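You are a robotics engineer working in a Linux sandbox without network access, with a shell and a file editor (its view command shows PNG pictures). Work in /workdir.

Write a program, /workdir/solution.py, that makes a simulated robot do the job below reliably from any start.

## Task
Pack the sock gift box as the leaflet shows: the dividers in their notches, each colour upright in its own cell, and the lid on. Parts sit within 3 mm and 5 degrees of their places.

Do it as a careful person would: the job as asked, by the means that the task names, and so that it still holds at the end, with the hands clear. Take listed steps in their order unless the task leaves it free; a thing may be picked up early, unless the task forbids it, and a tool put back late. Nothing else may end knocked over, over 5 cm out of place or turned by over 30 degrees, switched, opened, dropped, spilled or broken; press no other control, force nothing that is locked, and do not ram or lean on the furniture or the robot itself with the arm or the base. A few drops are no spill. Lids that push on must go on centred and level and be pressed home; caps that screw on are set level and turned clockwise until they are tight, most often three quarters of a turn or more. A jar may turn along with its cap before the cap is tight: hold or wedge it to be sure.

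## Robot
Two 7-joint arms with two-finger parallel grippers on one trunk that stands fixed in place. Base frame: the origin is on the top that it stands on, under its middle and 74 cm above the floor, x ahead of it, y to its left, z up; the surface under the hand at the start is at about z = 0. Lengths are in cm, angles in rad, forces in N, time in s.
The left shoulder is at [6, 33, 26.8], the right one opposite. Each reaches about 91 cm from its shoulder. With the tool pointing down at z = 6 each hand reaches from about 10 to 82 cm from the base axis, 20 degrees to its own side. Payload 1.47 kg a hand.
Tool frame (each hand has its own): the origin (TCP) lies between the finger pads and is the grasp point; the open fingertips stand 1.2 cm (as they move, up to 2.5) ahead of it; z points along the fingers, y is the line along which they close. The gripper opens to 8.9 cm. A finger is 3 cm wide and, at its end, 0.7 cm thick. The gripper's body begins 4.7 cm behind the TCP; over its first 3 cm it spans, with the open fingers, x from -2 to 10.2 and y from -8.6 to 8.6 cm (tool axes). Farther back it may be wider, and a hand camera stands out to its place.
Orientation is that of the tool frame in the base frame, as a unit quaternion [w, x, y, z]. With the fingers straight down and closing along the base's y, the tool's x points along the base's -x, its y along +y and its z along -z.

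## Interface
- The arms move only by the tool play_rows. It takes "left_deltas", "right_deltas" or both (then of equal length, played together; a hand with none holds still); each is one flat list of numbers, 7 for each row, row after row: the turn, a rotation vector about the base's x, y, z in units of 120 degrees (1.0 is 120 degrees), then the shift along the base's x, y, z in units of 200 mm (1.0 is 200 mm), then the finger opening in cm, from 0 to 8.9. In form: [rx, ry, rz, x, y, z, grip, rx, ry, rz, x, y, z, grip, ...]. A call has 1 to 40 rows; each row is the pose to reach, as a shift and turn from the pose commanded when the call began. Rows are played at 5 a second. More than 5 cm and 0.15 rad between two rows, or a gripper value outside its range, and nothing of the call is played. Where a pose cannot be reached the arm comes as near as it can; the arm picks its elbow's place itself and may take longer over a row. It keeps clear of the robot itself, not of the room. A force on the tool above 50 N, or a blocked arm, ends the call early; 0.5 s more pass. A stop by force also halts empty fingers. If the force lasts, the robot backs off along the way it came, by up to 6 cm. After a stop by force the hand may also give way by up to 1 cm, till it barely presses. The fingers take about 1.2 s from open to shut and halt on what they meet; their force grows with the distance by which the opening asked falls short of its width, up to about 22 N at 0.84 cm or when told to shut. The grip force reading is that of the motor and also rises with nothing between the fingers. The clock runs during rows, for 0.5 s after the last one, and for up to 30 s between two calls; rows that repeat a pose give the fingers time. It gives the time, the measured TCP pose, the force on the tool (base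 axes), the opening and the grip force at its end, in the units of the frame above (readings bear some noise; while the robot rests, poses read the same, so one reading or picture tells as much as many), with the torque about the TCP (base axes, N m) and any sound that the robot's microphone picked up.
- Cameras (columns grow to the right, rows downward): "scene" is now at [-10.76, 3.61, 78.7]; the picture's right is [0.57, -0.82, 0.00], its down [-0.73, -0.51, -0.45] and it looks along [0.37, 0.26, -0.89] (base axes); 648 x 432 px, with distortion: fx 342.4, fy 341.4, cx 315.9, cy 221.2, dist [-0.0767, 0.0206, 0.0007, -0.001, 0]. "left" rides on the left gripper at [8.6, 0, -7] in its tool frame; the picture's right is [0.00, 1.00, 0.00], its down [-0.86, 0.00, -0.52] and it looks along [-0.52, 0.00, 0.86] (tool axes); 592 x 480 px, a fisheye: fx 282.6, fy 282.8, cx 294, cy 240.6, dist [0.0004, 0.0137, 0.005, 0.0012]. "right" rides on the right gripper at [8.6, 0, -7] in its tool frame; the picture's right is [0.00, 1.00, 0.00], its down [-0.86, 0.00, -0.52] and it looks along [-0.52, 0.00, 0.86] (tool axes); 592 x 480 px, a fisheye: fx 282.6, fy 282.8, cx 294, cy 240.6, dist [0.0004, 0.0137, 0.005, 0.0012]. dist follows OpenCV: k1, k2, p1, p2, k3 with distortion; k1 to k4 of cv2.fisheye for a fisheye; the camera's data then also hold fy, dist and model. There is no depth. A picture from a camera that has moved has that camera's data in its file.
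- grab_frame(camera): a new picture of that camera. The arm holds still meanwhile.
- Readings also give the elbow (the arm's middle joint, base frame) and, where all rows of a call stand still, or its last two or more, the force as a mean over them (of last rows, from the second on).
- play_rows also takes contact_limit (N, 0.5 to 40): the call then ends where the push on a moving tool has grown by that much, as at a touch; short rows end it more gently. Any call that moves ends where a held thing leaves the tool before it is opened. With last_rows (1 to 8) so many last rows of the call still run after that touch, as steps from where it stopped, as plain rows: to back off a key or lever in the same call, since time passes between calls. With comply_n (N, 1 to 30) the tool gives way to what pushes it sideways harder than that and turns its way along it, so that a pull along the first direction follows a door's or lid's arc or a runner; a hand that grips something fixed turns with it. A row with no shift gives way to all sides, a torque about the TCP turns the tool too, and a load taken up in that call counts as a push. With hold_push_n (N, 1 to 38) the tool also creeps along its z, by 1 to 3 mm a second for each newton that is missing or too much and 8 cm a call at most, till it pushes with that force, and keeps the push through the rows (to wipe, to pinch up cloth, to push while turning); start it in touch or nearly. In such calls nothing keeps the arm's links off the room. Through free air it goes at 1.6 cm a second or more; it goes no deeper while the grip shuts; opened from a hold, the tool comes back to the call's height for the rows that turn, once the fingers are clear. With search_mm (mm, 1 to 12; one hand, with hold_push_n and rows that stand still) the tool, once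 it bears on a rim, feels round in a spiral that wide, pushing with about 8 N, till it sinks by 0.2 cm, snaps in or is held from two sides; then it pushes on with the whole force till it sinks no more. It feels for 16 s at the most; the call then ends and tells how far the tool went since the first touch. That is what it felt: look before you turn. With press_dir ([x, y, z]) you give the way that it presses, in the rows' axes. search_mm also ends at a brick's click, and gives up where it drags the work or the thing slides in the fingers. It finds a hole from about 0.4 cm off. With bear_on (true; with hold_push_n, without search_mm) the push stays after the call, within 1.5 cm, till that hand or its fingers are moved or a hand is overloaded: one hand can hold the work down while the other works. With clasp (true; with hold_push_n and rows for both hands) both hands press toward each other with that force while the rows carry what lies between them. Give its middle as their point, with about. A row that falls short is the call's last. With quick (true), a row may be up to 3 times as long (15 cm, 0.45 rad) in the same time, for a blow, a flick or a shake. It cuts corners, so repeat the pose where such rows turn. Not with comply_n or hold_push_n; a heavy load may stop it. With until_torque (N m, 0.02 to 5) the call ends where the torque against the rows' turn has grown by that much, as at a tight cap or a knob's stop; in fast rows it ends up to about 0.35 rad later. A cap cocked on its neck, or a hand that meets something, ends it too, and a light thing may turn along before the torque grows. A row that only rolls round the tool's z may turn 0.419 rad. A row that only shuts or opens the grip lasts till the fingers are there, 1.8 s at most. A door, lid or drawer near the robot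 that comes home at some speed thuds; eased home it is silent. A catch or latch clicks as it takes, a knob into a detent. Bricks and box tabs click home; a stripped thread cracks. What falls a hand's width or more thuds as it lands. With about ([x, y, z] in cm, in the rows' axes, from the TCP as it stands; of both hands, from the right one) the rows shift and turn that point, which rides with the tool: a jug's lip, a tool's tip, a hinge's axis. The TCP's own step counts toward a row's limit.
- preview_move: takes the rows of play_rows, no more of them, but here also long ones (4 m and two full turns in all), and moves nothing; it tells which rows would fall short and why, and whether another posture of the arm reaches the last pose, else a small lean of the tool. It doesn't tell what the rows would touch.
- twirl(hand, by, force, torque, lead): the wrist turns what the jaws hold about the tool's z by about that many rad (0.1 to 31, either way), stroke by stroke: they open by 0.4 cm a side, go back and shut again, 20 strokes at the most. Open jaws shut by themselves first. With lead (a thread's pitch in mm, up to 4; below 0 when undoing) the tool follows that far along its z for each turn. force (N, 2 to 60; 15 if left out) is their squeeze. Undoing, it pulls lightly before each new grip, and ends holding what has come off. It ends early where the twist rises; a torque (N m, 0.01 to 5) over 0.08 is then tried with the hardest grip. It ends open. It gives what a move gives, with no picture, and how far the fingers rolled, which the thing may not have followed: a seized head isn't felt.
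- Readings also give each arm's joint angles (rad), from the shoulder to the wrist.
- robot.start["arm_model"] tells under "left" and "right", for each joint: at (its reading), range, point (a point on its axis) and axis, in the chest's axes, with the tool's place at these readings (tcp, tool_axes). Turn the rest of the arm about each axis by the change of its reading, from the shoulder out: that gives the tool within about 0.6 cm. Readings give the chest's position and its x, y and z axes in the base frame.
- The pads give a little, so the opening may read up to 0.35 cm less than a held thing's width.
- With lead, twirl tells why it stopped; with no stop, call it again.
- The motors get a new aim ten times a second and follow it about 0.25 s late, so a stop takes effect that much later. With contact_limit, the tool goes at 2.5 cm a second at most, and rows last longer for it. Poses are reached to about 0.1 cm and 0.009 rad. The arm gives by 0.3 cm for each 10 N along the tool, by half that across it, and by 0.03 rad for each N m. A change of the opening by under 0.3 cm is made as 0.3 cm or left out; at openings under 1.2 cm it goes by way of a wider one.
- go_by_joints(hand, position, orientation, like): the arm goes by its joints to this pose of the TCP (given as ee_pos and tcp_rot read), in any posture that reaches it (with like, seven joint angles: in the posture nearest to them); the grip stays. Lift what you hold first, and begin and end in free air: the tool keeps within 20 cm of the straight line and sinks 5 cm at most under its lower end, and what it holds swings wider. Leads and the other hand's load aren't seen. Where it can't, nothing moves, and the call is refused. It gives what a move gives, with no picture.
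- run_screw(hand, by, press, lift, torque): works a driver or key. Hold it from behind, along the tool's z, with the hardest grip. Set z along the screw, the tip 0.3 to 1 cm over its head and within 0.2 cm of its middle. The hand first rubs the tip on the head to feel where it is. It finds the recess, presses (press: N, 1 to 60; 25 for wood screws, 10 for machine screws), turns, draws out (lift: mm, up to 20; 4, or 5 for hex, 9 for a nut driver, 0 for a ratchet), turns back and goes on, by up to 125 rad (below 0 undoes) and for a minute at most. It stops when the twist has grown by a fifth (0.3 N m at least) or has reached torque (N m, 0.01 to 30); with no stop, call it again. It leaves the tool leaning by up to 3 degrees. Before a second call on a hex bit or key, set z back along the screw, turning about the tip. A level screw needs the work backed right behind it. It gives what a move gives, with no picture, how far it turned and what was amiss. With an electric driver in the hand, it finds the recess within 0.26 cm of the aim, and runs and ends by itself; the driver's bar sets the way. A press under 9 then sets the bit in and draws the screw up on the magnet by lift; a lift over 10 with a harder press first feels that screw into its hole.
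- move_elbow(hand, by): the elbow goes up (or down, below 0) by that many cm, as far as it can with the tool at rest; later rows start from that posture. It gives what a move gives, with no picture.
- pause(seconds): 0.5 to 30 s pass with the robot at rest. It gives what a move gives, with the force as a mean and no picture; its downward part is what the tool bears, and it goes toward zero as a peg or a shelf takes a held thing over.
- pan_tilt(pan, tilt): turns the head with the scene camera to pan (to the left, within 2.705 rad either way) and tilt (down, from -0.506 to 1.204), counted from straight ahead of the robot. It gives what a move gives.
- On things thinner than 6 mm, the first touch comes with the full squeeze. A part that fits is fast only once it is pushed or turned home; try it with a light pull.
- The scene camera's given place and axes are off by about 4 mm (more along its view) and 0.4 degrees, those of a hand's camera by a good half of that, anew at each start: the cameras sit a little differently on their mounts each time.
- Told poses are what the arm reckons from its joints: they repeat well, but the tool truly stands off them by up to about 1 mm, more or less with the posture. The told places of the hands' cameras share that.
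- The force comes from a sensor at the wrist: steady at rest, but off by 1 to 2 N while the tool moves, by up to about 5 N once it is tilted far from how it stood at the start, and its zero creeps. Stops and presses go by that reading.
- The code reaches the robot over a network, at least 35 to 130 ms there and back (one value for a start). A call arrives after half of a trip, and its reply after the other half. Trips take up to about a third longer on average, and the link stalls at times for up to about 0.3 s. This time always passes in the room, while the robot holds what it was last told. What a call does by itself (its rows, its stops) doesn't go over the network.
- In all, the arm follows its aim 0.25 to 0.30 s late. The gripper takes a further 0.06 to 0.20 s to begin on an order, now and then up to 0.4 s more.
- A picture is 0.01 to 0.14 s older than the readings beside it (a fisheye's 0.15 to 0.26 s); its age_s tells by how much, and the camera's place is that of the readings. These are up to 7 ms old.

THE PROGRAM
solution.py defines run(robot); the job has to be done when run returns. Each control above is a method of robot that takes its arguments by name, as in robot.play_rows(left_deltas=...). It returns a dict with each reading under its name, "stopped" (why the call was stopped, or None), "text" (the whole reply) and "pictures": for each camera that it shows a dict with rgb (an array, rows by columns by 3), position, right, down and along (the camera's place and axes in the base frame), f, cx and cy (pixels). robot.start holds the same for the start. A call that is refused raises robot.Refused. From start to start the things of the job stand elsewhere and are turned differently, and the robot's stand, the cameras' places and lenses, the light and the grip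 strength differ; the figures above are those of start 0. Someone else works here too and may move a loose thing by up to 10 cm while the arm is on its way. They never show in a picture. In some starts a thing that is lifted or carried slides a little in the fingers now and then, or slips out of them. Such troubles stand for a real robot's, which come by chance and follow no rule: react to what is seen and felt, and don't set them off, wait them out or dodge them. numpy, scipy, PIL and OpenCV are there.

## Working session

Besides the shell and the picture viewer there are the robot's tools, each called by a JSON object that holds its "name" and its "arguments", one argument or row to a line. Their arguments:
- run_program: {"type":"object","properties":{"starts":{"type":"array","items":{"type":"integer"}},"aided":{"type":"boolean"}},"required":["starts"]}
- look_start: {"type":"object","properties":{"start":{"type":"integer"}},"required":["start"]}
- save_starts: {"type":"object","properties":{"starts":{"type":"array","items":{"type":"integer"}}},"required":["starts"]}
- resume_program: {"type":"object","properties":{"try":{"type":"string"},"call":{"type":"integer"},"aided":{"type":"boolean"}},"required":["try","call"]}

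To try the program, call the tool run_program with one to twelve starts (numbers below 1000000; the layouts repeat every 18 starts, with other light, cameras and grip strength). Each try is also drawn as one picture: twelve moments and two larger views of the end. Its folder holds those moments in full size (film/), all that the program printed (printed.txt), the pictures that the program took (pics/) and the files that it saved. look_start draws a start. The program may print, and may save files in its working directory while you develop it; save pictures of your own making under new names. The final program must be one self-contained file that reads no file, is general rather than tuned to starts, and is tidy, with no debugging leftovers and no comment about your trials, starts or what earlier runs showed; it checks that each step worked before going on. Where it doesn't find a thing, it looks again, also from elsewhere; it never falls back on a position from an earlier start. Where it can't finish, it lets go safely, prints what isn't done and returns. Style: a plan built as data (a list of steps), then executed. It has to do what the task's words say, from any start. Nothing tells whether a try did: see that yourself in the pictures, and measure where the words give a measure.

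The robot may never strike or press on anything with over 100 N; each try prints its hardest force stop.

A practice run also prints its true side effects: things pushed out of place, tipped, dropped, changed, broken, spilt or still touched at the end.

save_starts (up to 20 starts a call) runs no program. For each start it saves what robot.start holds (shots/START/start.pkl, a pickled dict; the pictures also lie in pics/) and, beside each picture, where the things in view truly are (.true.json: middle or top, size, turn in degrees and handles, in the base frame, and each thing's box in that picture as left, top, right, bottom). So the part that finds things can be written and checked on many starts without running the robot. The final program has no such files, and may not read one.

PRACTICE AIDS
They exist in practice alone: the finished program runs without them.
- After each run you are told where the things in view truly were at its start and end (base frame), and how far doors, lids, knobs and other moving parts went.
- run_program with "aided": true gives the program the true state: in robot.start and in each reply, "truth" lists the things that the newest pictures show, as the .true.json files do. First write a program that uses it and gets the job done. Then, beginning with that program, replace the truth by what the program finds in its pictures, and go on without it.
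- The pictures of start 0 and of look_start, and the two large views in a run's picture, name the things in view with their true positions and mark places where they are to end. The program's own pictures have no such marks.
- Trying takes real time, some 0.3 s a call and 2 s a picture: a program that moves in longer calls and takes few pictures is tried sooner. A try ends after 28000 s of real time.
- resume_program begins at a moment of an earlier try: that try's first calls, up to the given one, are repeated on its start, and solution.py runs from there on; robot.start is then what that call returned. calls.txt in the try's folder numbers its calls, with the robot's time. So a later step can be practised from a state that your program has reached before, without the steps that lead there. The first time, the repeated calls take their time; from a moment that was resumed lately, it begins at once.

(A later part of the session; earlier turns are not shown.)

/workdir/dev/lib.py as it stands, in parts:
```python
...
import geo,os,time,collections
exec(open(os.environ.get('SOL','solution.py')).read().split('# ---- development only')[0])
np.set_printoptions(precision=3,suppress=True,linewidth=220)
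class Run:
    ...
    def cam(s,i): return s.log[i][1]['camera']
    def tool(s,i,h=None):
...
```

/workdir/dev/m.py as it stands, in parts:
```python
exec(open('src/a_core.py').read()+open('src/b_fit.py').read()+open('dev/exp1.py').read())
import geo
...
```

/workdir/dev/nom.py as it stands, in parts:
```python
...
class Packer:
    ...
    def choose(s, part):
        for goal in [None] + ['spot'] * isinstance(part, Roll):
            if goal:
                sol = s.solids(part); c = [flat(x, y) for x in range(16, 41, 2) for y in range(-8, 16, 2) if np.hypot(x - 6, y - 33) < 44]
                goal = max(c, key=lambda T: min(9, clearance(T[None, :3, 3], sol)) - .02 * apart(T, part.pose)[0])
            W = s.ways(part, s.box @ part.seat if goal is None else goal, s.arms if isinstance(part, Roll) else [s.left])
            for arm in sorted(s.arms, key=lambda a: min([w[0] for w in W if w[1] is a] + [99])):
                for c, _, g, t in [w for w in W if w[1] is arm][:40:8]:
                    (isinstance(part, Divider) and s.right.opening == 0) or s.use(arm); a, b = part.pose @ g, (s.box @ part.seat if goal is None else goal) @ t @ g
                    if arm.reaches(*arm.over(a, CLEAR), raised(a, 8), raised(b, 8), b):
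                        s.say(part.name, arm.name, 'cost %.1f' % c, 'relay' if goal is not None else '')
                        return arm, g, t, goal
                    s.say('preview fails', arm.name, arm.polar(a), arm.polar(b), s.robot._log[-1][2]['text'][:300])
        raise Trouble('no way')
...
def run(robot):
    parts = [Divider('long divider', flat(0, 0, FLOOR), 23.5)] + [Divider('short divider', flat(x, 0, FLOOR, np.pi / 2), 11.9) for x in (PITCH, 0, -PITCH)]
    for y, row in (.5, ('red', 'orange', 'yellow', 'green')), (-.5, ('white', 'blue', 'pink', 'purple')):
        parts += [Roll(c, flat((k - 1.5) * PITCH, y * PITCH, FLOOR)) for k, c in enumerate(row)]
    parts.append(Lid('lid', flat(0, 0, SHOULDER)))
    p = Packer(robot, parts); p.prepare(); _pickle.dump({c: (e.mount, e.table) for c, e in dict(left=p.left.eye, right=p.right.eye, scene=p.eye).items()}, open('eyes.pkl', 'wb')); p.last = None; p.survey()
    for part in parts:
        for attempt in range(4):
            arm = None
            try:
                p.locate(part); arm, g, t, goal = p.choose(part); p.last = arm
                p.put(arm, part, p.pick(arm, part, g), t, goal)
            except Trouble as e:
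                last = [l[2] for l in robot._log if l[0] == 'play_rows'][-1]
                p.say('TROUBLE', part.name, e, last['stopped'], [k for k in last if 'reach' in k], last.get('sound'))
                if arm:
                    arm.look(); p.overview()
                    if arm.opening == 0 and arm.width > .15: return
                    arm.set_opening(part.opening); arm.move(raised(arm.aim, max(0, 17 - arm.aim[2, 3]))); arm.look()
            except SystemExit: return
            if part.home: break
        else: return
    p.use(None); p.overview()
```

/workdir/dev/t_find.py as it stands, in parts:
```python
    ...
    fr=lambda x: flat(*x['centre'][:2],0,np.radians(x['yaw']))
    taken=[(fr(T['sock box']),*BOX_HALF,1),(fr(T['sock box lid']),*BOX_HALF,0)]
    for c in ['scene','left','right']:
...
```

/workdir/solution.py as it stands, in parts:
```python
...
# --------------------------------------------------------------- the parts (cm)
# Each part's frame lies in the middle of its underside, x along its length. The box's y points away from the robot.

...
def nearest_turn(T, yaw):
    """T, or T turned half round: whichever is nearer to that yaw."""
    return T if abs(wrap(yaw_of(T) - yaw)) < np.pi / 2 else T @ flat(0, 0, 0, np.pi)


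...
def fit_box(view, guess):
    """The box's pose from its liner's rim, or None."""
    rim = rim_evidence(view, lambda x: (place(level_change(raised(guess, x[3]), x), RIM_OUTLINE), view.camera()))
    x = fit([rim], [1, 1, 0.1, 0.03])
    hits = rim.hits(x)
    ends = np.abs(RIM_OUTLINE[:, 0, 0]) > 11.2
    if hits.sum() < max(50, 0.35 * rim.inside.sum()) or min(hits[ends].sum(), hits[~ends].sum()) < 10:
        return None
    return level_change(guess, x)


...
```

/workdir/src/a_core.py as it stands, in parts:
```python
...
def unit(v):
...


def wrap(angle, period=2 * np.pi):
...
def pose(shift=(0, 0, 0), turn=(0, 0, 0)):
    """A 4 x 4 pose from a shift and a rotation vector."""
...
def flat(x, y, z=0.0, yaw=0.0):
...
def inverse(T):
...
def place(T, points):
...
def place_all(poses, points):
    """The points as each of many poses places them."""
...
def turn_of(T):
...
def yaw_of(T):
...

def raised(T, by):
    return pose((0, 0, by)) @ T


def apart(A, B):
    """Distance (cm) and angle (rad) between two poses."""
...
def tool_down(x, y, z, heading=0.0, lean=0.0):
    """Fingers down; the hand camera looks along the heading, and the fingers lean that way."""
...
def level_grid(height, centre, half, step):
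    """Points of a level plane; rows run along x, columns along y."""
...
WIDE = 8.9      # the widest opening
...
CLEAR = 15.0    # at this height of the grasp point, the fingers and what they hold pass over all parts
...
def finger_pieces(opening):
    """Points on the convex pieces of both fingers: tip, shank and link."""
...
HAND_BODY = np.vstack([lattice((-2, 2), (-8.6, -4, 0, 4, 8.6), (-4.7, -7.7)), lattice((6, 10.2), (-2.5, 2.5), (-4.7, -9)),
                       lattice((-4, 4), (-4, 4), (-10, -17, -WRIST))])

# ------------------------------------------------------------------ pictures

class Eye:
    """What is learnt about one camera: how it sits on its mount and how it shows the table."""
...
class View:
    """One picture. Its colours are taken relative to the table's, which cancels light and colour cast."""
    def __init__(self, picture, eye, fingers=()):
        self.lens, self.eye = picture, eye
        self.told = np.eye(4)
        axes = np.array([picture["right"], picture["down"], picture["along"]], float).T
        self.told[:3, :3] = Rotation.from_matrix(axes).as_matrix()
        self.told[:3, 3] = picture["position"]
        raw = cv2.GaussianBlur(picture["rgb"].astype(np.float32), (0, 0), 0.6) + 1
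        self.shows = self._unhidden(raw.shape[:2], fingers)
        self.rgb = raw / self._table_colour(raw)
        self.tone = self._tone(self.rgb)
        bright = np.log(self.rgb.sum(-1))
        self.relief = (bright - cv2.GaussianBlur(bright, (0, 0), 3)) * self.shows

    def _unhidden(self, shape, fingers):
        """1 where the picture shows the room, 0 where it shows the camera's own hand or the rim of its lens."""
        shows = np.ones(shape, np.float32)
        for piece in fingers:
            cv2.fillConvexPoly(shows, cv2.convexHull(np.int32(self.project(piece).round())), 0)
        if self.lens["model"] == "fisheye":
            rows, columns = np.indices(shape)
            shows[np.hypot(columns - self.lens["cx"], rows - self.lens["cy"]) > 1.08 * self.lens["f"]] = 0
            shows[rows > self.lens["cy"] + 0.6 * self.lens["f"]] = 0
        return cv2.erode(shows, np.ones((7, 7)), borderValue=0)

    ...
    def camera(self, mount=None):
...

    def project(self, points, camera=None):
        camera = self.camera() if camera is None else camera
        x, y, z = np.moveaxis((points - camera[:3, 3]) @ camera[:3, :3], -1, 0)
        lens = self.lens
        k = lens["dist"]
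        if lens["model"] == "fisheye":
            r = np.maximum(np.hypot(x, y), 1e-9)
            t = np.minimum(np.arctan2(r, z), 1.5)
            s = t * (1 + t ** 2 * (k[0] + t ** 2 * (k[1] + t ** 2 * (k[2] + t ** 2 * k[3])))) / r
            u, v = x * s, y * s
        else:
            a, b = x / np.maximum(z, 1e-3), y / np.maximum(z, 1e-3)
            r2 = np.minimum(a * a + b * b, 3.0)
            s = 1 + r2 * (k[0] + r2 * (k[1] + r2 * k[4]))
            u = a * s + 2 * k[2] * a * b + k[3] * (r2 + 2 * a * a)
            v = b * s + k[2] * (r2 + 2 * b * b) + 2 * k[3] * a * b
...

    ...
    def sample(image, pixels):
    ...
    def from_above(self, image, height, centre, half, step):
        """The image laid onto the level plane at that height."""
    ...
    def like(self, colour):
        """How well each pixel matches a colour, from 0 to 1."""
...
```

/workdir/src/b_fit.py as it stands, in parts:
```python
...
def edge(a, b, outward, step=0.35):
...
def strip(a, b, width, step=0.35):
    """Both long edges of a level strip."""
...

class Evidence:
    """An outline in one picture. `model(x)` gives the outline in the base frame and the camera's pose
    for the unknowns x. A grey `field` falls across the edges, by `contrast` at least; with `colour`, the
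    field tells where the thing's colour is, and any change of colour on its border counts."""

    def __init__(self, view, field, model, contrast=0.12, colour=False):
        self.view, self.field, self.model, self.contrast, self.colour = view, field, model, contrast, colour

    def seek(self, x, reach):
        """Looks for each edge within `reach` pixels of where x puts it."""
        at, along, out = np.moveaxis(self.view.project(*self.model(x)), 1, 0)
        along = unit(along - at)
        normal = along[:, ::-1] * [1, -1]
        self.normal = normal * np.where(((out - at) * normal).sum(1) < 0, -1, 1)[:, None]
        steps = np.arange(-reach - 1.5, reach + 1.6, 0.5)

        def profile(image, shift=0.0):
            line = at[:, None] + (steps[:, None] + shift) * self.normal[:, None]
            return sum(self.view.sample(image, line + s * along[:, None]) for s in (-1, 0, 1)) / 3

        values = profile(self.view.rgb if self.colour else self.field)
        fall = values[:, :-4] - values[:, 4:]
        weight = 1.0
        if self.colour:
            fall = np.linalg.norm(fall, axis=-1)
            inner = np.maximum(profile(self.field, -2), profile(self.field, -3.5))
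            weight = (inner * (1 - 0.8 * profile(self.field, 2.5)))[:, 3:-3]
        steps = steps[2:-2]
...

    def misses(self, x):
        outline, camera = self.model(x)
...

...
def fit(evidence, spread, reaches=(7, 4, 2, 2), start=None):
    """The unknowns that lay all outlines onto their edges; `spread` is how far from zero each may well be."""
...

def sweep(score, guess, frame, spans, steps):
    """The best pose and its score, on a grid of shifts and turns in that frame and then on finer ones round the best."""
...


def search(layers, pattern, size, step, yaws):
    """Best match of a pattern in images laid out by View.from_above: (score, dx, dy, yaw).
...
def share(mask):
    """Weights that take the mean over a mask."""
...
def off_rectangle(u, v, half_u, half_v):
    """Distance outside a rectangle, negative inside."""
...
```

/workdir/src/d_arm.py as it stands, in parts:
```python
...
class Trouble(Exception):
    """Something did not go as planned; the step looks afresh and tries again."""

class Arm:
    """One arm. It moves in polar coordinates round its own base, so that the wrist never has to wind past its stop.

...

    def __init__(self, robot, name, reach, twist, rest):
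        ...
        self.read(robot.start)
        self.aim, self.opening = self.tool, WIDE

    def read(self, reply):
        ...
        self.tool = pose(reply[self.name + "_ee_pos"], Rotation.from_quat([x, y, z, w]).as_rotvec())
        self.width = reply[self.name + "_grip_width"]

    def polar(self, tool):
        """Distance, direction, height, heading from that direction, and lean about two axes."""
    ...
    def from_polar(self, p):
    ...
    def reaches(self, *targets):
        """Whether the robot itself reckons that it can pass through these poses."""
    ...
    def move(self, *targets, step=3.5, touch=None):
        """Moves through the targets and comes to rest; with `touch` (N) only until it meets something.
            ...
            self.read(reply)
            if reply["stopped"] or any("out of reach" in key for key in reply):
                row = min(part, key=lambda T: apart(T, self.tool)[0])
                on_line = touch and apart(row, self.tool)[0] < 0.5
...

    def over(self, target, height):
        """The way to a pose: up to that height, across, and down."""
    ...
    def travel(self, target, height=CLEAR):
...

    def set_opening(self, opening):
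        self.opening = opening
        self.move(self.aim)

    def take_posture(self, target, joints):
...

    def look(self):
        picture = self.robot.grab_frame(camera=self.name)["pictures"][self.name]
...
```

```bash
cd /workdir && cp -r src src_v1 && cp dev/nom.py src_v1/ && python - <<'E'
s=open('src/b_fit.py').read()
a=s.index('class Evidence'); b=s.index('    def misses')
s=s[:a]+'''class Evidence:
    """An outline in one picture. `model(x)` gives the outline in the base frame and the camera's pose
    for the unknowns x. The grey `field` falls across the edges, by `contrast` at least."""

    def __init__(self, view, field, model, contrast=0.12):
        self.view, self.field, self.model, self.contrast = view, field, model, contrast

    def seek(self, x, reach):
        """Looks for each edge within `reach` pixels of where x puts it."""
        at, along, out = np.moveaxis(self.view.project(*self.model(x)), 1, 0)
        along = unit(along - at)
        normal = along[:, ::-1] * [1, -1]
        self.normal = normal * np.where(((out - at) * normal).sum(1) < 0, -1, 1)[:, None]
        steps = np.arange(-reach - 1.5, reach + 1.6, 0.5)
        line = at[:, None] + steps[:, None] * self.normal[:, None]
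        values = sum(self.view.sample(self.field, line + s * along[:, None]) for s in (-1, 0, 1)) / 3
        fall, steps = values[:, :-4] - values[:, 4:], steps[2:-2]
        peak = (fall[:, 1:-1] >= fall[:, :-2]) & (fall[:, 1:-1] > fall[:, 2:])
        strength = peak * np.minimum(fall[:, 1:-1], 4 * self.contrast)
        best = (strength / (1 + (steps[1:-1] / reach) ** 2)).argmax(1) + 1
        before, top, after = (fall[np.arange(len(at)), best + d] for d in (-1, 0, 1))
        offset = steps[best] + 0.25 * np.clip((after - before) / np.maximum(2 * top - before - after, 1e-6), -1, 1)
        self.inside = self.view.sample(self.view.shows, at) > 0.5
        self.found = self.inside & (strength[np.arange(len(at)), best - 1] > self.contrast)
        self.marks = at + offset[:, None] * self.normal

'''+s[b:]
s=s.replace('''def sweep(''','''def align(edges, views, guess, frame, spread, starts=((0,) * 6,)):
    """The pose near the guess that suits the pictures best, and the share of its outline that each shows.

    The pose may shift and turn in `frame` by about `spread`. `edges(view, pose)` gives an outline and its field."""
    free = np.flatnonzero(spread)
    basis, spread = np.eye(6)[free], np.array(spread)[free]

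    def moved(x):
        change = x @ basis
        return frame @ pose(change[:3], change[3:]) @ inverse(frame) @ guess

    def evidence_in(view):
        outline, field = edges(view, guess)
        return Evidence(view, field, lambda x: (place(moved(x), outline), view.camera()), 0.1)

    evidence, results = [evidence_in(view) for view in views], []
    for start in starts:
        x = fit(evidence, spread, (6, 4, 3, 2, 2), fit(evidence[:1], spread, (9, 5), basis @ start))
        results.append((moved(x), [e.hits(x).sum() / max(e.inside.sum(), 20) for e in evidence]))
    return max(results, key=lambda result: sum(result[1]))


def sweep(''')
s+='''

def likeness(samples, reference):
    """Correlation of each set of samples (points by channels) with the reference."""
    a, b = (s - s.mean(-2, keepdims=True) for s in (samples, reference))
    return (a * b).sum((-1, -2)) / np.sqrt((a * a).sum((-1, -2)) * (b * b).sum((-1, -2)) + 1e-6)


def thin_lines(view, field, height, area, step):
    """Where the field stands out in lines up to about 6 mm wide, seen from above."""
    fine = view.from_above(field, height, *area, step / 3)
    lines = cv2.morphologyEx(fine, cv2.MORPH_TOPHAT, cv2.getStructuringElement(cv2.MORPH_ELLIPSE, (9, 9)))
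    lines = cv2.dilate(np.clip(lines / 0.45, 0, 1), np.ones((3, 3)))
    shape = level_grid(height, *area, step).shape
    return cv2.resize(lines, (shape[1], shape[0]), interpolation=cv2.INTER_AREA)
'''
open('src/b_fit.py','w').write(s)
E
cat > src/c_parts.py <<'E'


# --------------------------------------------------------------- the parts (cm)
# Each part's frame lies in the middle of its underside, x along its length. The box's y points away from the robot.
# A shape is (half length, half width, rounding, height); a solid is a pose with a shape.

PITCH, FLOOR, SHOULDER, RIM = 5.8, 0.4, 3.0, 4.4    # cell spacing; heights of the floor, the red wall and the liner
BOX_SHAPE = (12.25, 6.45, 0, RIM)
WORK_AREA = ((28, 20), (26, 56))                    # middle and half size of the table in front of the robot
HALF_TURNS = [flat(0, 0), flat(0, 0, 0, np.pi)]
LEANS = (0, 0.26, -0.26)
SLIDES = [(0, 0, down, 0, tilt, 0) for down in (0, 0.45) for tilt in (0, 0.09, -0.09)]    # in the tool's frame

# Colours relative to the table: middle and spread of View.tone.
TONES = {
    "red": ((0.85, -0.23, -0.45), (0.28, 0.16, 0.9)),
    "orange": ((0.43, 0.5, -0.1), (0.16, 0.22, 0.8)),
    "yellow": ((-0.06, 0.8, 0.0), (0.11, 0.3, 0.8)),
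    "green": ((-0.72, 0.22, -0.3), (0.3, 0.25, 1.0)),
    "white": ((-0.21, -0.18, 0.5), (0.1, 0.11, 0.7)),
    "blue": ((-0.52, -0.72, -0.3), (0.25, 0.3, 1.0)),
    "pink": ((0.24, -0.39, 0.25), (0.18, 0.16, 0.8)),
    "purple": ((0.12, -0.84, -0.35), (0.22, 0.28, 1.0)),
    "liner": ((0.03, 0.4, 0.45), (0.14, 0.2, 0.45)),
    "floor": ((0.92, -0.13, -0.15), (0.25, 0.18, 0.8)),
    "ribbon": ((0.02, 0.6, 0.4), (0.11, 0.24, 0.5)),
    "card": ((-0.16, -0.1, 0.6), (0.1, 0.13, 0.6)),
}

RIM_OUTLINE = np.concatenate(
    [strip([c - 2.3, s * 5.85, RIM], [c + 2.3, s * 5.85, RIM], 0.4) for s in (1, -1) for c in (-8.7, -2.9, 2.9, 8.7)] +
    [strip([s * 11.65, c - 2.3, RIM], [s * 11.65, c + 2.3, RIM], 0.4) for s in (1, -1) for c in (-2.9, 2.9)])


def clearance(points, solids):
    """Distance of each point from the nearest solid, negative inside it."""
    distance = np.full(points.shape[:-1], np.inf)
    for T, (half_u, half_v, rounding, height) in solids:
        u, v, w = np.moveaxis(place(inverse(T), points), -1, 0)
        beside = off_rectangle(u, v, half_u, half_v) - rounding
        distance = np.minimum(distance, off_rectangle(np.maximum(beside + 50, 0), w - height / 2, 50, height / 2))
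    return distance


def free_of(solids, area, step):
    """Which places of an area, as View.from_above lays it out, those solids leave free."""
    return clearance(level_grid(1, *area, step), solids) > 0.5


def level_change(T, x):
    return T @ flat(x[0], x[1], 0, x[2])


def nearest_turn(T, yaw):
    """T, or T turned half round: whichever is nearer to that yaw."""
    return T @ HALF_TURNS[int(abs(wrap(yaw_of(T) - yaw)) > np.pi / 2)]


def fit_box(view, guess):
    """The box's pose from its liner's rim, or None."""
    rim = Evidence(view, view.rgb[..., 1], lambda x: (place(level_change(guess, x), RIM_OUTLINE) + x[3] * Z, view.camera()))
    x = fit([rim], [1, 1, 0.1, 0.03])
    hits = rim.hits(x)
    ends = np.abs(RIM_OUTLINE[:, 0, 0]) > 11.2
    if hits.sum() < max(50, 0.35 * rim.inside.sum()) or min(hits[ends].sum(), hits[~ends].sum()) < 10:
        return None
    return level_change(guess, x)


def find_box(view, area=WORK_AREA):
    def pattern(u, v):
        d = off_rectangle(u, v, 11.65, 5.85)
        return share(np.abs(d) < 0.4) - share(np.abs(d - 1.6) < 0.4), 0.3 * (share(d < -1) - share(np.abs(d - 2.5) < 0.5))

    gold = view.like("liner") * view.rgb[..., 1]
    layers = thin_lines(view, gold, RIM, area, 0.4), view.from_above(view.like("floor"), RIM, *area, 0.4)
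    score, dx, dy, yaw = search(layers, pattern, 16.5, 0.4, np.radians(np.arange(-180, 0, 2.5)))
    return fit_box(view, flat(area[0][0] + dx, area[0][1] + dy, 0, yaw)) if score > 0.25 else None


class Part:
    """Something to pack: `seat` is its place in the box, `pose` where it was last seen, if that is known.

    Each kind gives its shape, its `width` between the fingers, the openings to take it and to `release` it,
    the height of its underside over the seat for the last look (`approach`), the `turns` that leave it the same,
    the `nudges` to try where it does not go in, and its `grips` as (cost, tool pose in its own frame)."""

    turns = HALF_TURNS

    def __init__(self, name, seat):
        self.name, self.seat, self.pose, self.packed = name, seat, None, False
        self.sample = None

    def in_hand(self, views, guess, tool):
        """Its pose between the fingers, where it may have slid since it was taken, or None."""
        found, shares = align(self.edges, views, guess, tool, [0.5, 0.03, 0.5, 0, 0.1, 0.005], SLIDES)
        note("    shares", np.array(shares))
        return found if np.mean(shares) > 0.4 else None


class Divider(Part):
    HEIGHT, RACK_FLOOR = 3.8, 1.2
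    width, opening, release, approach = 0.3, 2.2, 2.0, 4.6
    nudges = [(0.12, 0), (-0.12, 0), (0.25, 0), (-0.25, 0), (0, 0.1), (0, -0.1)]

    def __init__(self, name, seat, length):
        super().__init__(name, seat)
        self.length, self.shape = length, (length / 2, 0.15, 0, self.HEIGHT)
        # A short one is held off its middle, where it crosses the long one.
        offsets = {0: 0.2, -2: 0, 2: 0.5, -4: 0.5, 4: 0.8} if length > 3 * PITCH else {2.9: 0, 3.7: 0.3, -2.9: 1, -3.7: 1.2}
        self.grips = [(cost + 4 * abs(lean), turn @ tool_down(offset, 0, 4.2, 0, lean))
                      for turn in self.turns for offset, cost in offsets.items() for lean in LEANS]

    def edges(self, view, T):
        """The top edge without the long one's notches, and the edges that bound it in this view."""
        eye, h, half = place(inverse(T), view.position()), self.HEIGHT, self.length / 2
        side = 0.15 * np.sign(eye[1])
        outline = [strip([c - 2.4, 0, h], [c + 2.4, 0, h], 0.3, 0.25) for c in np.arange(3 - half, half - 2, PITCH)]
        if abs(eye[1]) > 3:
            outline.append(edge([-half, side, 0], [half, side, 0], -Z, 0.25))
        for s in (1, -1):
            y, z = (-side, 0) if s * eye[0] > half else (side, h)
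            outline.append(edge([s * half, -0.08, z], [s * half, 0.08, z], s * X, 0.019))
            if abs(eye[1]) > 3:
                outline.append(edge([s * half, y, 0.2], [s * half, y, h - 0.3], s * X, 0.25))
        return np.concatenate(outline), 2 * (view.rgb[..., 2] / 2) ** 1.75

    def refine(self, view, guess):
        """Its pose near the guess, at that height and tilt, or None."""
        def top(view, T):
            outline, field = self.edges(view, T)
            return outline[(outline[:, 0, 2] == self.HEIGHT) | (np.abs(outline[:, 0, 1]) < 0.1)], view.rgb[..., 1]

        found, shares = align(top, [view], guess, guess, [0.5, 0.5, 0, 0, 0, 0.05])
        return found if shares[0] > 0.55 else None

    def find(self, view, taken, area):
        """A divider of this length that stands in the rack, clear of the solids `taken`."""
        def pattern(u, v):
            on, beside = np.exp(-(v / 0.3) ** 2), np.abs(np.abs(v) - 1.2) < 0.25
            along, beyond = np.abs(u) < self.length / 2, np.abs(np.abs(u) - self.length / 2 - 1.7) < 1.3
            return [share(on * along) - 0.7 * share(beside & along) - 0.9 * share(on * beyond)]

        lines = thin_lines(view, view.like("card") * view.rgb[..., 1], self.RACK_FLOOR + self.HEIGHT, area, 0.33)
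        yaws = np.radians(np.arange(-180, 0, 50 / self.length))
        score, dx, dy, yaw = search([lines * free_of(taken, area, 0.33)], pattern, self.length / 2 + 3.2, 0.33, yaws)
        return self.refine(view, flat(area[0][0] + dx, area[0][1] + dy, self.RACK_FLOOR, yaw)) if score > 0.35 else None


class Roll(Part):
    """A sock roll, named by its colour. It is measured by the spiral on its top."""

    RADIUS, HEIGHT = 2.4, 6.2
    TOP = np.array([p for p in level_grid(HEIGHT, (0, 0), (2, 2), 0.16).reshape(-1, 3) if np.hypot(p[0], p[1]) < 1.75])
    SPIRAL = np.exp(1j * (2 * np.pi * np.hypot(TOP[:, 0], TOP[:, 1]) / 0.59 - np.arctan2(TOP[:, 1], TOP[:, 0])))
    shape, width, opening, release, approach = (0, 0, RADIUS, HEIGHT), 4.8, 7.2, 5.7, 7.0
    nudges = [(0.3, 0), (-0.3, 0), (0, 0.3), (0, -0.3)]
    turns = [flat(0, 0, 0, angle) for angle in np.radians(np.arange(0, 360, 15))]
    grips = [(4 * abs(lean), turn @ tool_down(0, 0, 6.5, 0, lean)) for turn in turns for lean in LEANS]

    def spiral_match(self, view, poses):
        seen = view.at(view.relief, place_all(poses, self.TOP))
        seen -= seen.mean(1, keepdims=True)
        return np.abs(seen @ self.SPIRAL) / np.sqrt(len(self.SPIRAL) / 2 * (seen ** 2 + 1e-5).sum(1))

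    def refine(self, view, guess):
        """Its pose near the guess, at that height and tilt, or None."""
        found, score = sweep(lambda poses: self.spiral_match(view, poses), guess, guess,
                             (2.4, 2.4, 0, 0, 0, 0), (0.12, 0.12, 1, 1, 1, 1))
        colour = view.at(view.like(self.name), place(found, self.TOP)).mean()
        note("    spiral", round(score, 2), round(colour, 2))
        return found if score > 0.5 and colour > 0.25 else None

    def find(self, view, taken, area):
        """Where its colour shows as a disc, clear of the solids `taken`."""
        def pattern(u, v):
            return [share(np.hypot(u, v) < 2.1) - share(np.abs(np.hypot(u, v) - 3.3) < 0.5)]

        seen = view.from_above(view.like(self.name), self.HEIGHT, *area, 0.25)
        score, dx, dy, _ = search([seen * free_of(taken, area, 0.25)], pattern, 4, 0.25, [0])
        guess = flat(area[0][0] + dx, area[0][1] + dy)
        if score < 0.3:
            return None
        return self.refine(view, guess) if view.on_hand else guess

    def in_hand(self, views, guess, tool):
        """Matches its top and its paper band with the picture from before it was taken."""
        before, stood = self.sample
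        eye = place(inverse(stood), before.position())
        side = np.array([(self.RADIUS * np.cos(a), self.RADIUS * np.sin(a), z) for z in np.arange(1.2, 4.7, 0.12)
                         for a in np.arctan2(eye[1], eye[0]) + np.linspace(-0.6, 0.6, 5)])

        def looks(view, poses):
            return view.at(view.relief, place_all(poses, self.TOP))[..., None], view.at(view.tone, place_all(poses, side))[..., :2]

        sight = pose(place(guess, self.HEIGHT * Z))
        across = unit(np.cross(tool[:3, 1], sight[:3, 3] - views[0].position()))
        sight[:3, :3] = np.column_stack([across, tool[:3, 1], np.cross(across, tool[:3, 1])])
        reference = looks(before, stood[None])
        found, score = sweep(lambda poses: sum(map(likeness, looks(views[0], poses), reference)) / 2, guess, sight,
                             (1.2, 0, 1.05, 0, 0.24, 0), (0.1, 1, 0.15, 1, 0.03, 1))
        note("    match", round(score, 2))
        return found if score > 0.55 else None


class Lid(Part):
    """The clear lid. It is measured by its ribbon and held by its bow."""

    TOP = 4.4
    shape, width, opening, release, approach = (12.2, 6.4, 0, TOP), 4.0, 7.0, 6.5, 4.4
    nudges = [(0.2, 0), (-0.2, 0), (0, 0.2), (0, -0.2)]
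    grips = [(0, turn @ tool_down(0, 0, 6.9, np.pi / 2)) for turn in HALF_TURNS]

    def edges(self, view, T):
        z = self.TOP
        outline = [piece for s in (1, -1) for piece in (
            strip([s * 3.2, 0, z], [s * 11.8, 0, z], 1.2), edge([s * 12.25, -0.45, z], [s * 12.25, 0.45, z], s * X, 0.08),
            strip([0, s * 2.8, z], [0, s * 6.1, z], 1.2, 0.2), edge([-0.45, s * 6.45, z], [0.45, s * 6.45, z], s * Y, 0.08))]
        return np.concatenate(outline), view.rgb[..., 1] - view.rgb[..., 2]

    def refine(self, view, guess):
        """Its pose near the guess, at that height and tilt, or None."""
        found, shares = align(self.edges, [view], guess, guess, [1, 1, 0.03, 0, 0, 0.1])
        return found if shares[0] > 0.45 else None

    def find(self, view, taken, area):
        def pattern(u, v):
            d = np.minimum(off_rectangle(u, v, 12, 0), off_rectangle(u, v, 0, 6.2))
            away = np.hypot(u, v) > 3.5
            return [0.8 * share(d < 0.55) + 0.2 * share(np.hypot(u, v) < 1.8) - share(away & (np.abs(d - 1.5) < 0.4))]

        gold = view.from_above(view.like("ribbon"), self.TOP, *area, 0.4)
        score, dx, dy, yaw = search([gold], pattern, 14.5, 0.4, np.radians(np.arange(-180, 0, 3)))
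        return self.refine(view, flat(area[0][0] + dx, area[0][1] + dy, 0, yaw)) if score > 0.3 else None
E
python - <<'E'
s=open('/workdir/src/a_core.py').read()
s=s.replace("self.lens, self.eye = picture, eye\n","self.lens, self.eye, self.on_hand = picture, eye, picture[\"model\"] == \"fisheye\"\n")
s=s.replace('''        if self.lens["model"] == "fisheye":
            rows''','''        if self.on_hand:
            rows''')
s=s.replace('''    def project(self''','''    def position(self):
        return self.camera()[:3, 3]

    def project(self''')
s=s.replace('''def raised(T, by):''','''def tilt_of(T):
    """The angle between T's z axis and straight up."""
    return np.arccos(np.clip(T[2, 2], -1, 1))


def raised(T, by):''')
open('/workdir/src/a_core.py','w').write(s)

s=open('/workdir/src/d_arm.py').read()
s=s.replace("        self.aim, self.opening = self.tool, WIDE\n","        self.aim, self.opening, self.holding, self.rest_joints = self.tool, WIDE, None, None\n")
s=s.replace('''        self.width = reply[self.name + "_grip_width"]
''','''        self.width, self.joints = reply[self.name + "_grip_width"], reply[self.name + "_joint angles"]
''')
s=s.replace('''            if reply["stopped"] or any("out of reach" in key for key in reply):
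''','''            if self.holding and ("left the tool" in (reply["stopped"] or "") or self.width < self.holding.width - 0.2):
                self.aim = self.tool
                raise Slipped(f"the {self.holding.name} slipped from the fingers")
            if reply["stopped"] or any("out of reach" in key for key in reply):
''')
s=s.replace('''class Arm:''','''class Slipped(Trouble):
    """What the hand held has left it."""


class Arm:''')
s=s.replace('''    def look(self):''','''    def go_to_rest(self):
        """Out of the way. The elbow drifts as the arm works, so it also takes its first posture again."""
        if apart(self.aim, self.rest)[0] > 1:
            self.travel(self.rest)
        if np.abs(np.subtract(self.joints, self.rest_joints)).max() > 0.3:
            self.take_posture(self.rest, self.rest_joints)

    def look(self):''')
s=s.replace('''    def set_opening(self, opening):
        self.opening = opening
''','''    def set_opening(self, opening):
        self.opening, self.holding = opening, None
''')
open('/workdir/src/d_arm.py','w').write(s)
E
cat > src/e_pack.py <<'E'


# ------------------------------------------------------------------- packing


class Way:
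    """How a part is to be moved: by which arm, with which grip, and where to (`spot`, or else its seat), turned how."""

    def __init__(self, cost, arm, grip, turn, spot):
        self.cost, self.arm, self.grip, self.turn, self.spot = cost, arm, grip, turn, spot


class Packer:
    def __init__(self, robot, parts):
        self.robot, self.parts, self.box, self.eye = robot, parts, None, Eye()
        self.left = Arm(robot, "left", (13, 49), np.radians(-25), (30, np.radians(80), 22))
        self.right = Arm(robot, "right", (24, 69), -np.pi, (32, np.radians(-15), 28))
        self.arms = self.left, self.right
        self.fixtures = [(flat(*arm.base), (0, 0, 6, 40)) for arm in self.arms] + [(flat(0, 0), (0, 0, 4, 80))]

    # Getting ready

    def prepare(self):
        """Brings both arms into their working postures, finds the box and learns how the hand cameras sit."""
        for arm in self.arms:
            arm.move(raised(arm.aim, max(0, 33 - arm.aim[2, 3])))
        self.right.take_posture(self.right.rest, [-0.26, -0.3, 0, 2.2, 0, 1.3, 0])
        self.left.take_posture(tool_down(12, 68, 33), [-1.4, -0.3, 0, 2.2, 0, 1.3, 1.7])
        self.left.take_posture(self.left.rest, [-1.4, 0, 0, 2.4, 2.8, -0.9, 0])    # wrist turned over, to reach close in
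        for arm in self.arms:
            arm.rest_joints = arm.joints
        self.robot.pan_tilt(pan=0.4, tilt=1.1)
        self.box = find_box(self.overview())
        if self.box is None:
            self.left.travel(tool_down(30, 30, 22))
            self.box = find_box(self.left.look())
        self.box = nearest_turn(self.box, -np.pi / 2)
        for arm in self.right, self.left:
            self.calibrate(arm)
        note.eyes(self)
        self.survey()

    def calibrate(self, arm):
        """Looks at the box from four sides, and finds the seat of the camera that makes the pictures agree."""
        self.make_way(arm)
        distance, direction = arm.polar(self.box)[:2]
        distance, views = np.clip(distance, arm.reach[0] + 7, arm.reach[1] - 7), []
        for height, twist in (13, -1.4), (21, 0), (13, 0), (13, 1.4):
            arm.travel(arm.from_polar([distance, direction, height, arm.twist + twist, 0, 0]), 13)
            views.append(arm.look())
            self.see_box(views[-1])
        rims = [Evidence(view, view.rgb[..., 1],
                         lambda x, view=view: (place(level_change(self.box, x), RIM_OUTLINE), view.camera(x[3:])))
                for view in views]
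        x = fit(rims, [1, 1, 0.1, 0.3, 0.3, 0.3, 0.005, 0.005, 0.005], (10, 7, 4, 2, 2))
        note("calibrated", arm.name, x * 10, [int(e.hits(x).sum()) for e in rims])
        arm.eye.mount, self.box = x[3:], level_change(self.box, x)

    def make_way(self, working=None):
        for arm in self.arms:
            if arm is not working:
                arm.go_to_rest()

    # Looking

    def overview(self):
        self.make_way()
        return View(self.robot.grab_frame(camera="scene")["pictures"]["scene"], self.eye)

    def see_box(self, view):
        found = fit_box(view, self.box)
        if found is None:
            found = find_box(view, (self.box[:2, 3], (26, 26)))
        if found is None:
            raise Trouble("the box is not in sight")
        if apart(found, self.box)[0] > 1.5: note("BOX MOVED", self.box[:2, 3], found[:2, 3])
        self.box = nearest_turn(found, -np.pi / 2)

    def taken(self, part):
        """Where that part need not be sought."""
        lids = [other for other in self.parts if isinstance(other, Lid) and other is not part and other.pose is not None]
        return [(self.box, BOX_SHAPE)] + [(lid.pose, lid.shape) for lid in lids] + self.fixtures

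    def survey(self):
        """Notes roughly where the lid and the loose rolls are now."""
        view = self.overview()
        box = fit_box(view, self.box)
        box = find_box(view) if box is None else box
        if box is not None and apart(box, self.box)[0] > 2:
            note("BOX MOVED (scene)", self.box[:2, 3], box[:2, 3])
            self.box = nearest_turn(box, -np.pi / 2)
        for part in reversed(self.parts):
            if not part.packed and not isinstance(part, Divider):
                found = part.find(view, self.taken(part), WORK_AREA)
                if found is not None and (part.pose is None or apart(found, part.pose)[0] > 2):
                    if part.pose is not None: note("MOVED (scene)", part.name, part.pose[:2, 3], found[:2, 3])
                    part.pose = found

    def locate(self, part):
        if part.pose is not None and clearance(raised(part.pose, 1)[None, :3, 3], [(self.box, BOX_SHAPE)])[0] < 0:
            return
        if not isinstance(part, Divider):
            self.survey()
        for k, lookout in enumerate(LOOKOUTS):
            if part.pose is not None:
                return
            if k:
                self.make_way(self.left)
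            self.left.travel(lookout)
            part.pose = part.find(self.left.look(), self.taken(part), WORK_AREA)
        if part.pose is None:
            raise Trouble(f"the {part.name} was not found")

    def post_watcher(self, part):
        """The right hand's camera watches a divider from the side, since the left one sees it only edge on."""
        x, y = (self.box @ part.seat)[:2, 3]
        post = tool_down(x + 7, y - 21.5, 16, np.pi)
        if apart(post, self.right.aim)[0] > 1.5:
            self.right.opening = 0
            self.right.travel(post)

    def views_of_seat(self, arm, part):
        """Pictures of the part's seat, the first by that arm, all brought to agree on where the box is."""
        views = [arm.look()]
        self.see_box(views[0])
        if isinstance(part, Divider):
            self.post_watcher(part)
            views.append(self.right.look())
            box = fit_box(views[1], self.box)
            if box is not None:
                views[1].told = self.box @ inverse(box) @ views[1].told
        return views

    # Choosing a way

    def solids(self, part):
        """What the hand has to keep clear of while it moves that part."""
        solids = self.fixtures + ([(self.box, BOX_SHAPE)] if isinstance(part, Roll) else [])
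        for other in self.parts:
            if other.packed and not isinstance(other, Divider):
                solids = solids + [(self.box @ other.seat, other.shape)]
            elif not other.packed and other is not part and other.pose is not None:
                solids = solids + [(other.pose, other.shape)]
        return solids

    @staticmethod
    def cost(arm, tool, opening, solids):
        """How awkward and tight a pose is. The leaflet and the cartons stand beyond the work, so ahead counts too."""
        strain = arm.strain(tool)
        if strain == np.inf:
            return strain
        body = place(tool, HAND_BODY)
        gap, room = clearance(place(tool, np.vstack(finger_pieces(opening))), solids).min(), clearance(body, solids).min()
        if min(gap, room) < 0:
            return np.inf
        return strain + 3 * max(0, 0.8 - gap) + 0.3 * max(0, 3 - room) + 0.4 * max(0, body[:, 0].max() - 43)

    def goal(self, part, way):
        return (self.box @ part.seat if way.spot is None else way.spot) @ way.turn

    def opening_for(self, part):
        in_box = clearance(raised(part.pose, 1)[None, :3, 3], [(self.box, BOX_SHAPE)])[0] < 0
        return part.release if in_box else part.opening

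    def ways(self, part, arm, spot):
        solids, ways = self.solids(part), []
        picks = [(cost + self.cost(arm, part.pose @ grip, self.opening_for(part), solids), grip) for cost, grip in part.grips]
        for cost, grip in sorted(picks, key=lambda pick: pick[0])[:30]:
            for turn in part.turns if cost < np.inf else ():
                way = Way(cost, arm, grip, turn, spot)
                end = self.goal(part, way) @ grip
                way.cost += self.cost(arm, end, part.release, solids) + 0.1 * abs(arm.polar(part.pose @ grip) - arm.polar(end))[3]
                if way.cost < np.inf:
                    ways.append(way)
        return sorted(ways, key=lambda way: way.cost)

    def free_spot(self, part):
        """The roomiest place on the table that both arms reach."""
        places = np.array([(x, y, 1) for x in range(16, 41, 2) for y in range(-8, 16, 2)
                           if np.linalg.norm((x, y) - self.left.base) < 42])
        room = np.minimum(clearance(places, self.solids(part) + [(self.box, BOX_SHAPE)]), 9)
        return flat(*places[np.argmax(room - 0.02 * np.linalg.norm(places - part.pose[:3, 3], axis=1)), :2])

    def choose(self, part):
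        """The easiest way to the seat that an arm can go; failing that, to a spot from where the other can go on."""
        arms = self.arms if isinstance(part, Roll) else [self.left]
        for spot in [None, self.free_spot(part)] if isinstance(part, Roll) else [None]:
            for ways in sorted(filter(None, (self.ways(part, arm, spot) for arm in arms)), key=lambda ways: ways[0].cost):
                for way in ways[:48:8]:
                    start, end = part.pose @ way.grip, self.goal(part, way) @ way.grip
                    if way.arm.reaches(*way.arm.over(start, CLEAR), raised(start, 8), raised(end, 8), end):
                        note(part.name, way.arm.name, "cost %.1f" % way.cost, "relay" if spot is not None else "")
                        return way
                    note.preview(way.arm, start, end)
        raise Trouble(f"no arm reaches the {part.name} and its place")

    # Moving a part

    def pick(self, part, way):
        """Takes the part and lifts it. Gives its pose in the tool's frame."""
        arm, planned = way.arm, part.pose
        arm.opening = self.opening_for(part)
        arm.travel(raised(planned @ way.grip, 6), 13)
        view = arm.look()
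        part.pose = part.refine(view, planned)
        if part.pose is None:
            part.pose = part.find(view, self.taken(part), (planned[:2, 3], (22, 22)))
        if part.pose is None or apart(part.pose, planned)[0] > 3:
            raise Trouble(f"the {part.name} is not where it was")
        part.pose = min((part.pose @ turn for turn in part.turns), key=lambda T: apart(T, planned)[1])
        arm.move(raised(part.pose @ way.grip, 5))
        if not arm.move(part.pose @ way.grip, step=0.5, touch=6):
            raise Trouble(f"the fingers met something on the way to the {part.name}")
        view = arm.look()
        stood = part.refine(view, part.pose)
        if stood is None or apart(stood, part.pose)[0] > 0.25: note("  at grip", None if stood is None else (inverse(part.pose) @ stood)[:3, 3])
        if stood is None or apart(stood, part.pose)[0] > 0.6:
            raise Trouble(f"the {part.name} is not between the fingers")
        part.sample, held = (view, stood), inverse(arm.tool) @ stood
        arm.set_opening(0)
        if abs(arm.width - part.width) > 0.2:
            raise Trouble(f"the grip on the {part.name} is {arm.width} cm wide")
        arm.holding = part
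        if not arm.move(raised(arm.aim, 1.5), raised(arm.aim, 7.8), step=1):
            raise Trouble(f"the {part.name} could not be lifted")
        return inverse(way.grip) if isinstance(part, Divider) else pose((0, -held[1, 3], 0)) @ held

    def measure(self, part, way, taken_at):
        """The held part's pose in the tool's frame, seen together with the box."""
        arm = way.arm
        found = part.in_hand(self.views_of_seat(arm, part), arm.tool @ taken_at, arm.tool)
        if found is None:
            note("  IN HAND: none")
            return taken_at
        note.in_hand(part, arm, found, taken_at)
        return inverse(arm.tool) @ found

    def put(self, part, way, taken_at):
        arm, held = way.arm, taken_at
        for _ in range(4):
            end = self.goal(part, way) @ inverse(held)
            far = apart(raised(end, part.approach), arm.aim)[0] > 3
            arm.travel(raised(end, part.approach), end[2, 3] + 7.4 if far else 0)
            if way.spot is not None:
                break
            held = self.measure(part, way, taken_at)
            shift, turn = apart(self.goal(part, way) @ inverse(held), end)
            if shift < 0.5 and turn < 0.03:
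                break
        arm.move(raised(self.goal(part, way) @ inverse(held), RIM + 0.4 - part.seat[2, 3]), step=0.6, touch=5)
        for nudge in [(0, 0)] + part.nudges:
            end = self.goal(part, way) @ flat(*nudge) @ inverse(held)
            if any(nudge):
                arm.move(raised(arm.aim, 0.3), raised(end, arm.aim[2, 3] + 0.3 - end[2, 3]), step=0.3)
            for push in 4, 7:
                arm.move(raised(end, -0.35), step=0.18, touch=push)
                short = arm.tool[2, 3] - end[2, 3]
                if short < 0.2:
                    break
                note("  STOPPED %.2f" % short, nudge, push)
            if short < 0.2 or way.spot is not None:
                break
            held = self.measure(part, way, taken_at)
        part.pose = arm.tool @ held
        arm.set_opening(part.release)
        arm.move(raised(arm.aim, 7), step=1.2)

    def check(self, part, arm):
        views = self.views_of_seat(arm, part)
        seat = self.box @ part.seat
        if isinstance(part, Divider):
            found, shares = align(part.edges, views, seat, seat, [0.3, 0.1, 0.3, 0, 0.05, 0.01], SLIDES[:3])
            note("    shares", np.array(shares))
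        else:
            found = part.refine(views[0], seat)
        note.check(part, seat, found)
        part.pose = found
        part.packed = found is not None and apart(found, seat)[0] < 0.22

    def pack(self, part):
        for _ in range(5):
            try:
                if isinstance(part, Divider):
                    self.post_watcher(part)
                self.locate(part)
                way = self.choose(part)
                self.put(part, way, self.pick(part, way))
                if way.spot is None:
                    self.check(part, way.arm)
            except Trouble as trouble:
                note("TROUBLE", trouble)
                for arm in self.arms:
                    if isinstance(trouble, Slipped) and arm.holding:
                        note.slip(self, arm, part)
                        part.pose = None
                    if arm.holding or arm.aim[2, 3] < 12:
                        arm.set_opening(part.release)
                        arm.move(raised(arm.aim, max(0, 17 - arm.aim[2, 3])))
            if part.packed:
                return True
        return False


LOOKOUTS = [tool_down(24, 54, 21), tool_down(24, 56, 21, np.pi / 2), tool_down(34, 50, 21), tool_down(30, 25, 21)]
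ROWS = {0.5: ("red", "orange", "yellow", "green"), -0.5: ("white", "blue", "pink", "purple")}


def run(robot):
    parts = [Divider("long divider", flat(0, 0, FLOOR), 23.5)]
    parts += [Divider("short divider", flat(x * PITCH, 0, FLOOR, np.pi / 2), 11.9) for x in (1, 0, -1)]
    parts += [Roll(colour, flat((k - 1.5) * PITCH, y * PITCH, FLOOR)) for y, row in ROWS.items() for k, colour in enumerate(row)]
    parts += [Lid("lid", flat(0, 0, SHOULDER))]
    packer = Packer(robot, parts)
    packer.prepare()
    for part in parts:
        if not packer.pack(part):
            note("FAILED", part.name)
            part.pose = None
    packer.overview()
E
cat > src/z_dev.py <<'E'


# ---- development only
import pickle as _pickle, time as _time
class _Note:
    r = None; lines = []
    def __call__(s, *a):
        if s.r is not None: s.lines.append(' '.join([str(len(s.r._log) - 1)] + [str(x).replace('array', '').replace('np.float64', '') for x in a]))
    def eyes(s, p): _pickle.dump({c: (e.mount, e.table) for c, e in dict(left=p.left.eye, right=p.right.eye, scene=p.eye).items()}, open('eyes.pkl', 'wb'))
    def preview(s, arm, a, b): s('  preview fails', arm.name, arm.polar(a), arm.polar(b), s.r._log[-1][2]['text'][22:150])
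    def truth(s, part, P):
        c = place(P, [0, 0, dict(Divider=1.9, Roll=3.1, Lid=3.2)[type(part).__name__]])
        L = [t for l in s.r._log[-3:] if isinstance(l[2], dict) for t in l[2].get('truth', []) if part.name in t['name']]
        if not L: return ''
        t = min(L[::-1], key=lambda t: np.linalg.norm(c - t['centre']))
        return f"err {c - t['centre']} tilt {t['tilt']} vs {np.degrees(tilt_of(P)):.1f}"
    def in_hand(s, part, arm, P, G):
        D = inverse(arm.tool) @ P @ inverse(G); a = np.degrees(turn_of(D)[1])
        s('  SLID' if abs(a) > 1.5 or abs(D[2, 3]) > .25 else '  in hand', D[:3, 3], '%.1f' % a, s.truth(part, P))
    def check(s, part, seat, P):
        s('  check', None if P is None else ((inverse(seat) @ P)[:3, 3], s.truth(part, P)))
    def slip(s, p, arm, part):
        x, y, z = arm.tool[:3, 3]; s('SLIP', part.name, arm.name, arm.tool[:3, 3], 'from', part.pose[:3, 3])
        arm.set_opening(0); r, az = arm.polar(arm.tool)[:2]; r = np.clip(r, arm.reach[0] + 5, arm.reach[1] - 5)
        for h, tw in (20, -2.1), (20, 0), (20, 2.1):
            arm.travel(arm.from_polar([r, az, h, arm.twist + tw, 0, 0])); arm.look()
        s('  lies', [(t['centre'], t['yaw'], t['tilt']) for t in s.r.truth if part.name in t['name']])
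note = _Note()
class _Logged:
    def __init__(s, robot):
        s._r, s.start, s.Refused, s._log = robot, robot.start, robot.Refused, []
        s.truth = {}
        if 'arm_model' not in s.start:
            s.start = dict(robot.pause(seconds=0.5), arm_model={h: dict(point=[[6, y, -26.8]]) for h, y in (('left', 33), ('right', -33))})
        s._note('start', {}, s.start)
    def _note(s, name, kw, rep):
        s._log.append((name, kw, {k: ({c: {a: b for a, b in p.items() if a != 'rgb'} for c, p in v.items()} if k == 'pictures' else v) for k, v in rep.items()}))
        if rep.get('truth'): s.truth = rep['truth']
    def __getattr__(s, name):
        def call(**kw):
            try:
                rep = getattr(s._r, name)(**kw)
            except s.Refused as e:
                s._log.append((name, kw, str(e))); raise
            s._note(name, kw, rep)
            return rep
        return call
_run = run
def run(robot):
    np.set_printoptions(precision=2, suppress=True, linewidth=200)
    note.r = r = _Logged(robot); note.lines = []
    try:
        _run(r)
    finally:
        _pickle.dump(r._log, open('log.pkl', 'wb')); open('notes.txt', 'w').write('\n'.join(note.lines) + '\n')
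        print('cpu %.0f' % _time.process_time())
E
cat > build.sh <<'E'
cat src/a_core.py src/b_fit.py src/c_parts.py src/d_arm.py src/e_pack.py $1 src/z_dev.py > solution.py
E
sed -i "s/\.split('# ---- development only')\[0\])/)/" dev/lib.py
sh build.sh; cat > dev/q.py <<'E'
exec(open('dev/lib.py').read())
import json
names=[c for r in ROWS.values() for c in r]; bad=0; E=[]
for r in '10_0','10_1','10_2','10_3','7_0','7_1','7_2':
    R=Run(r)
    for i in [i for i in sorted(R.F) if R.cam(i)=='scene'][:1]:
        v=R.view(i); B=find_box(v); L=Lid('lid',None); T=L.find(v,[],WORK_AREA)
        tk=[(B,BOX_SHAPE),(T,L.shape),(flat(6,33),(0,0,6,40)),(flat(6,-33),(0,0,6,40)),(flat(0,0),(0,0,4,80))]
        print(r,np.array([np.linalg.norm(Roll(n,None).find(v,tk,WORK_AREA)[:2,3]-R.truth(i,n)[0]['centre'][:2]) for n in names if R.truth(i,n)]),T[:2,3]-R.truth(i,'sock box lid')[0]['centre'][:2])
    for i in [i for i in sorted(R.F) if R.cam(i)=='left' and apart(R.tool(i),LOOKOUTS[0])[0]<1][:2]:
        v=R.view(i)
        for n,l in ('long divider',23.5),('short divider',11.9):
            T=Divider(n,None,l).find(v,tk,WORK_AREA)
            print('   ',n,None if T is None else min([(place(inverse(T),t['centre'])[:2].round(2).tolist()) for t in R.truth(i,n)],key=np.linalg.norm),end='')
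        print()
E
python dev/q.py
```

```text
10_0 [0.403 0.5   0.4   0.447 0.112 0.255 0.25  0.461] [0.72  0.139]
    long divider [0.02, 0.02]    short divider [0.11, 0.04]
    long divider None    short divider [0.19, 0.01]
10_1 [0.64  0.391 0.453 0.158 0.269 0.65  0.158 0.515] [-0.048 -0.047]
    long divider [-0.1, -0.04]    short divider [-0.23, 0.01]
    long divider None    short divider [-0.19, -0.0]
10_2 [0.89  0.559 0.854 0.212 0.65  0.8   0.206 0.532] [-0.075 -0.179]
    long divider [-2.18, 0.13]    short divider [-0.01, 0.08]
    long divider None    short divider [0.16, 0.07]
10_3 [1.097 0.992 1.208 0.986 1.297 1.304 1.    1.097] [-0.459 -0.507]
    long divider [-0.07, 0.13]    short divider [-0.09, 0.09]
    long divider [23.55, -4.62]    short divider [-0.08, 0.06]
7_0 [0.403 0.5   0.4   0.447 0.112 0.255 0.25  0.461] [0.722 0.136]
    long divider [-0.02, 0.01]    short divider [0.07, 0.03]
    long divider None    short divider [-0.01, 0.01]
7_1 [0.64  0.391 0.453 0.158 0.269 0.65  0.158 0.515] [-0.043 -0.038]
    long divider [-0.08, -0.04]    short divider [-0.22, 0.01]
    long divider None    short divider [-0.21, -0.02]
7_2 [0.89  0.559 0.854 0.212 0.65  0.8   0.206 0.532] [-0.024 -0.178]
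    long divider [-2.18, 0.13]    short divider [-0.02, 0.06]
```

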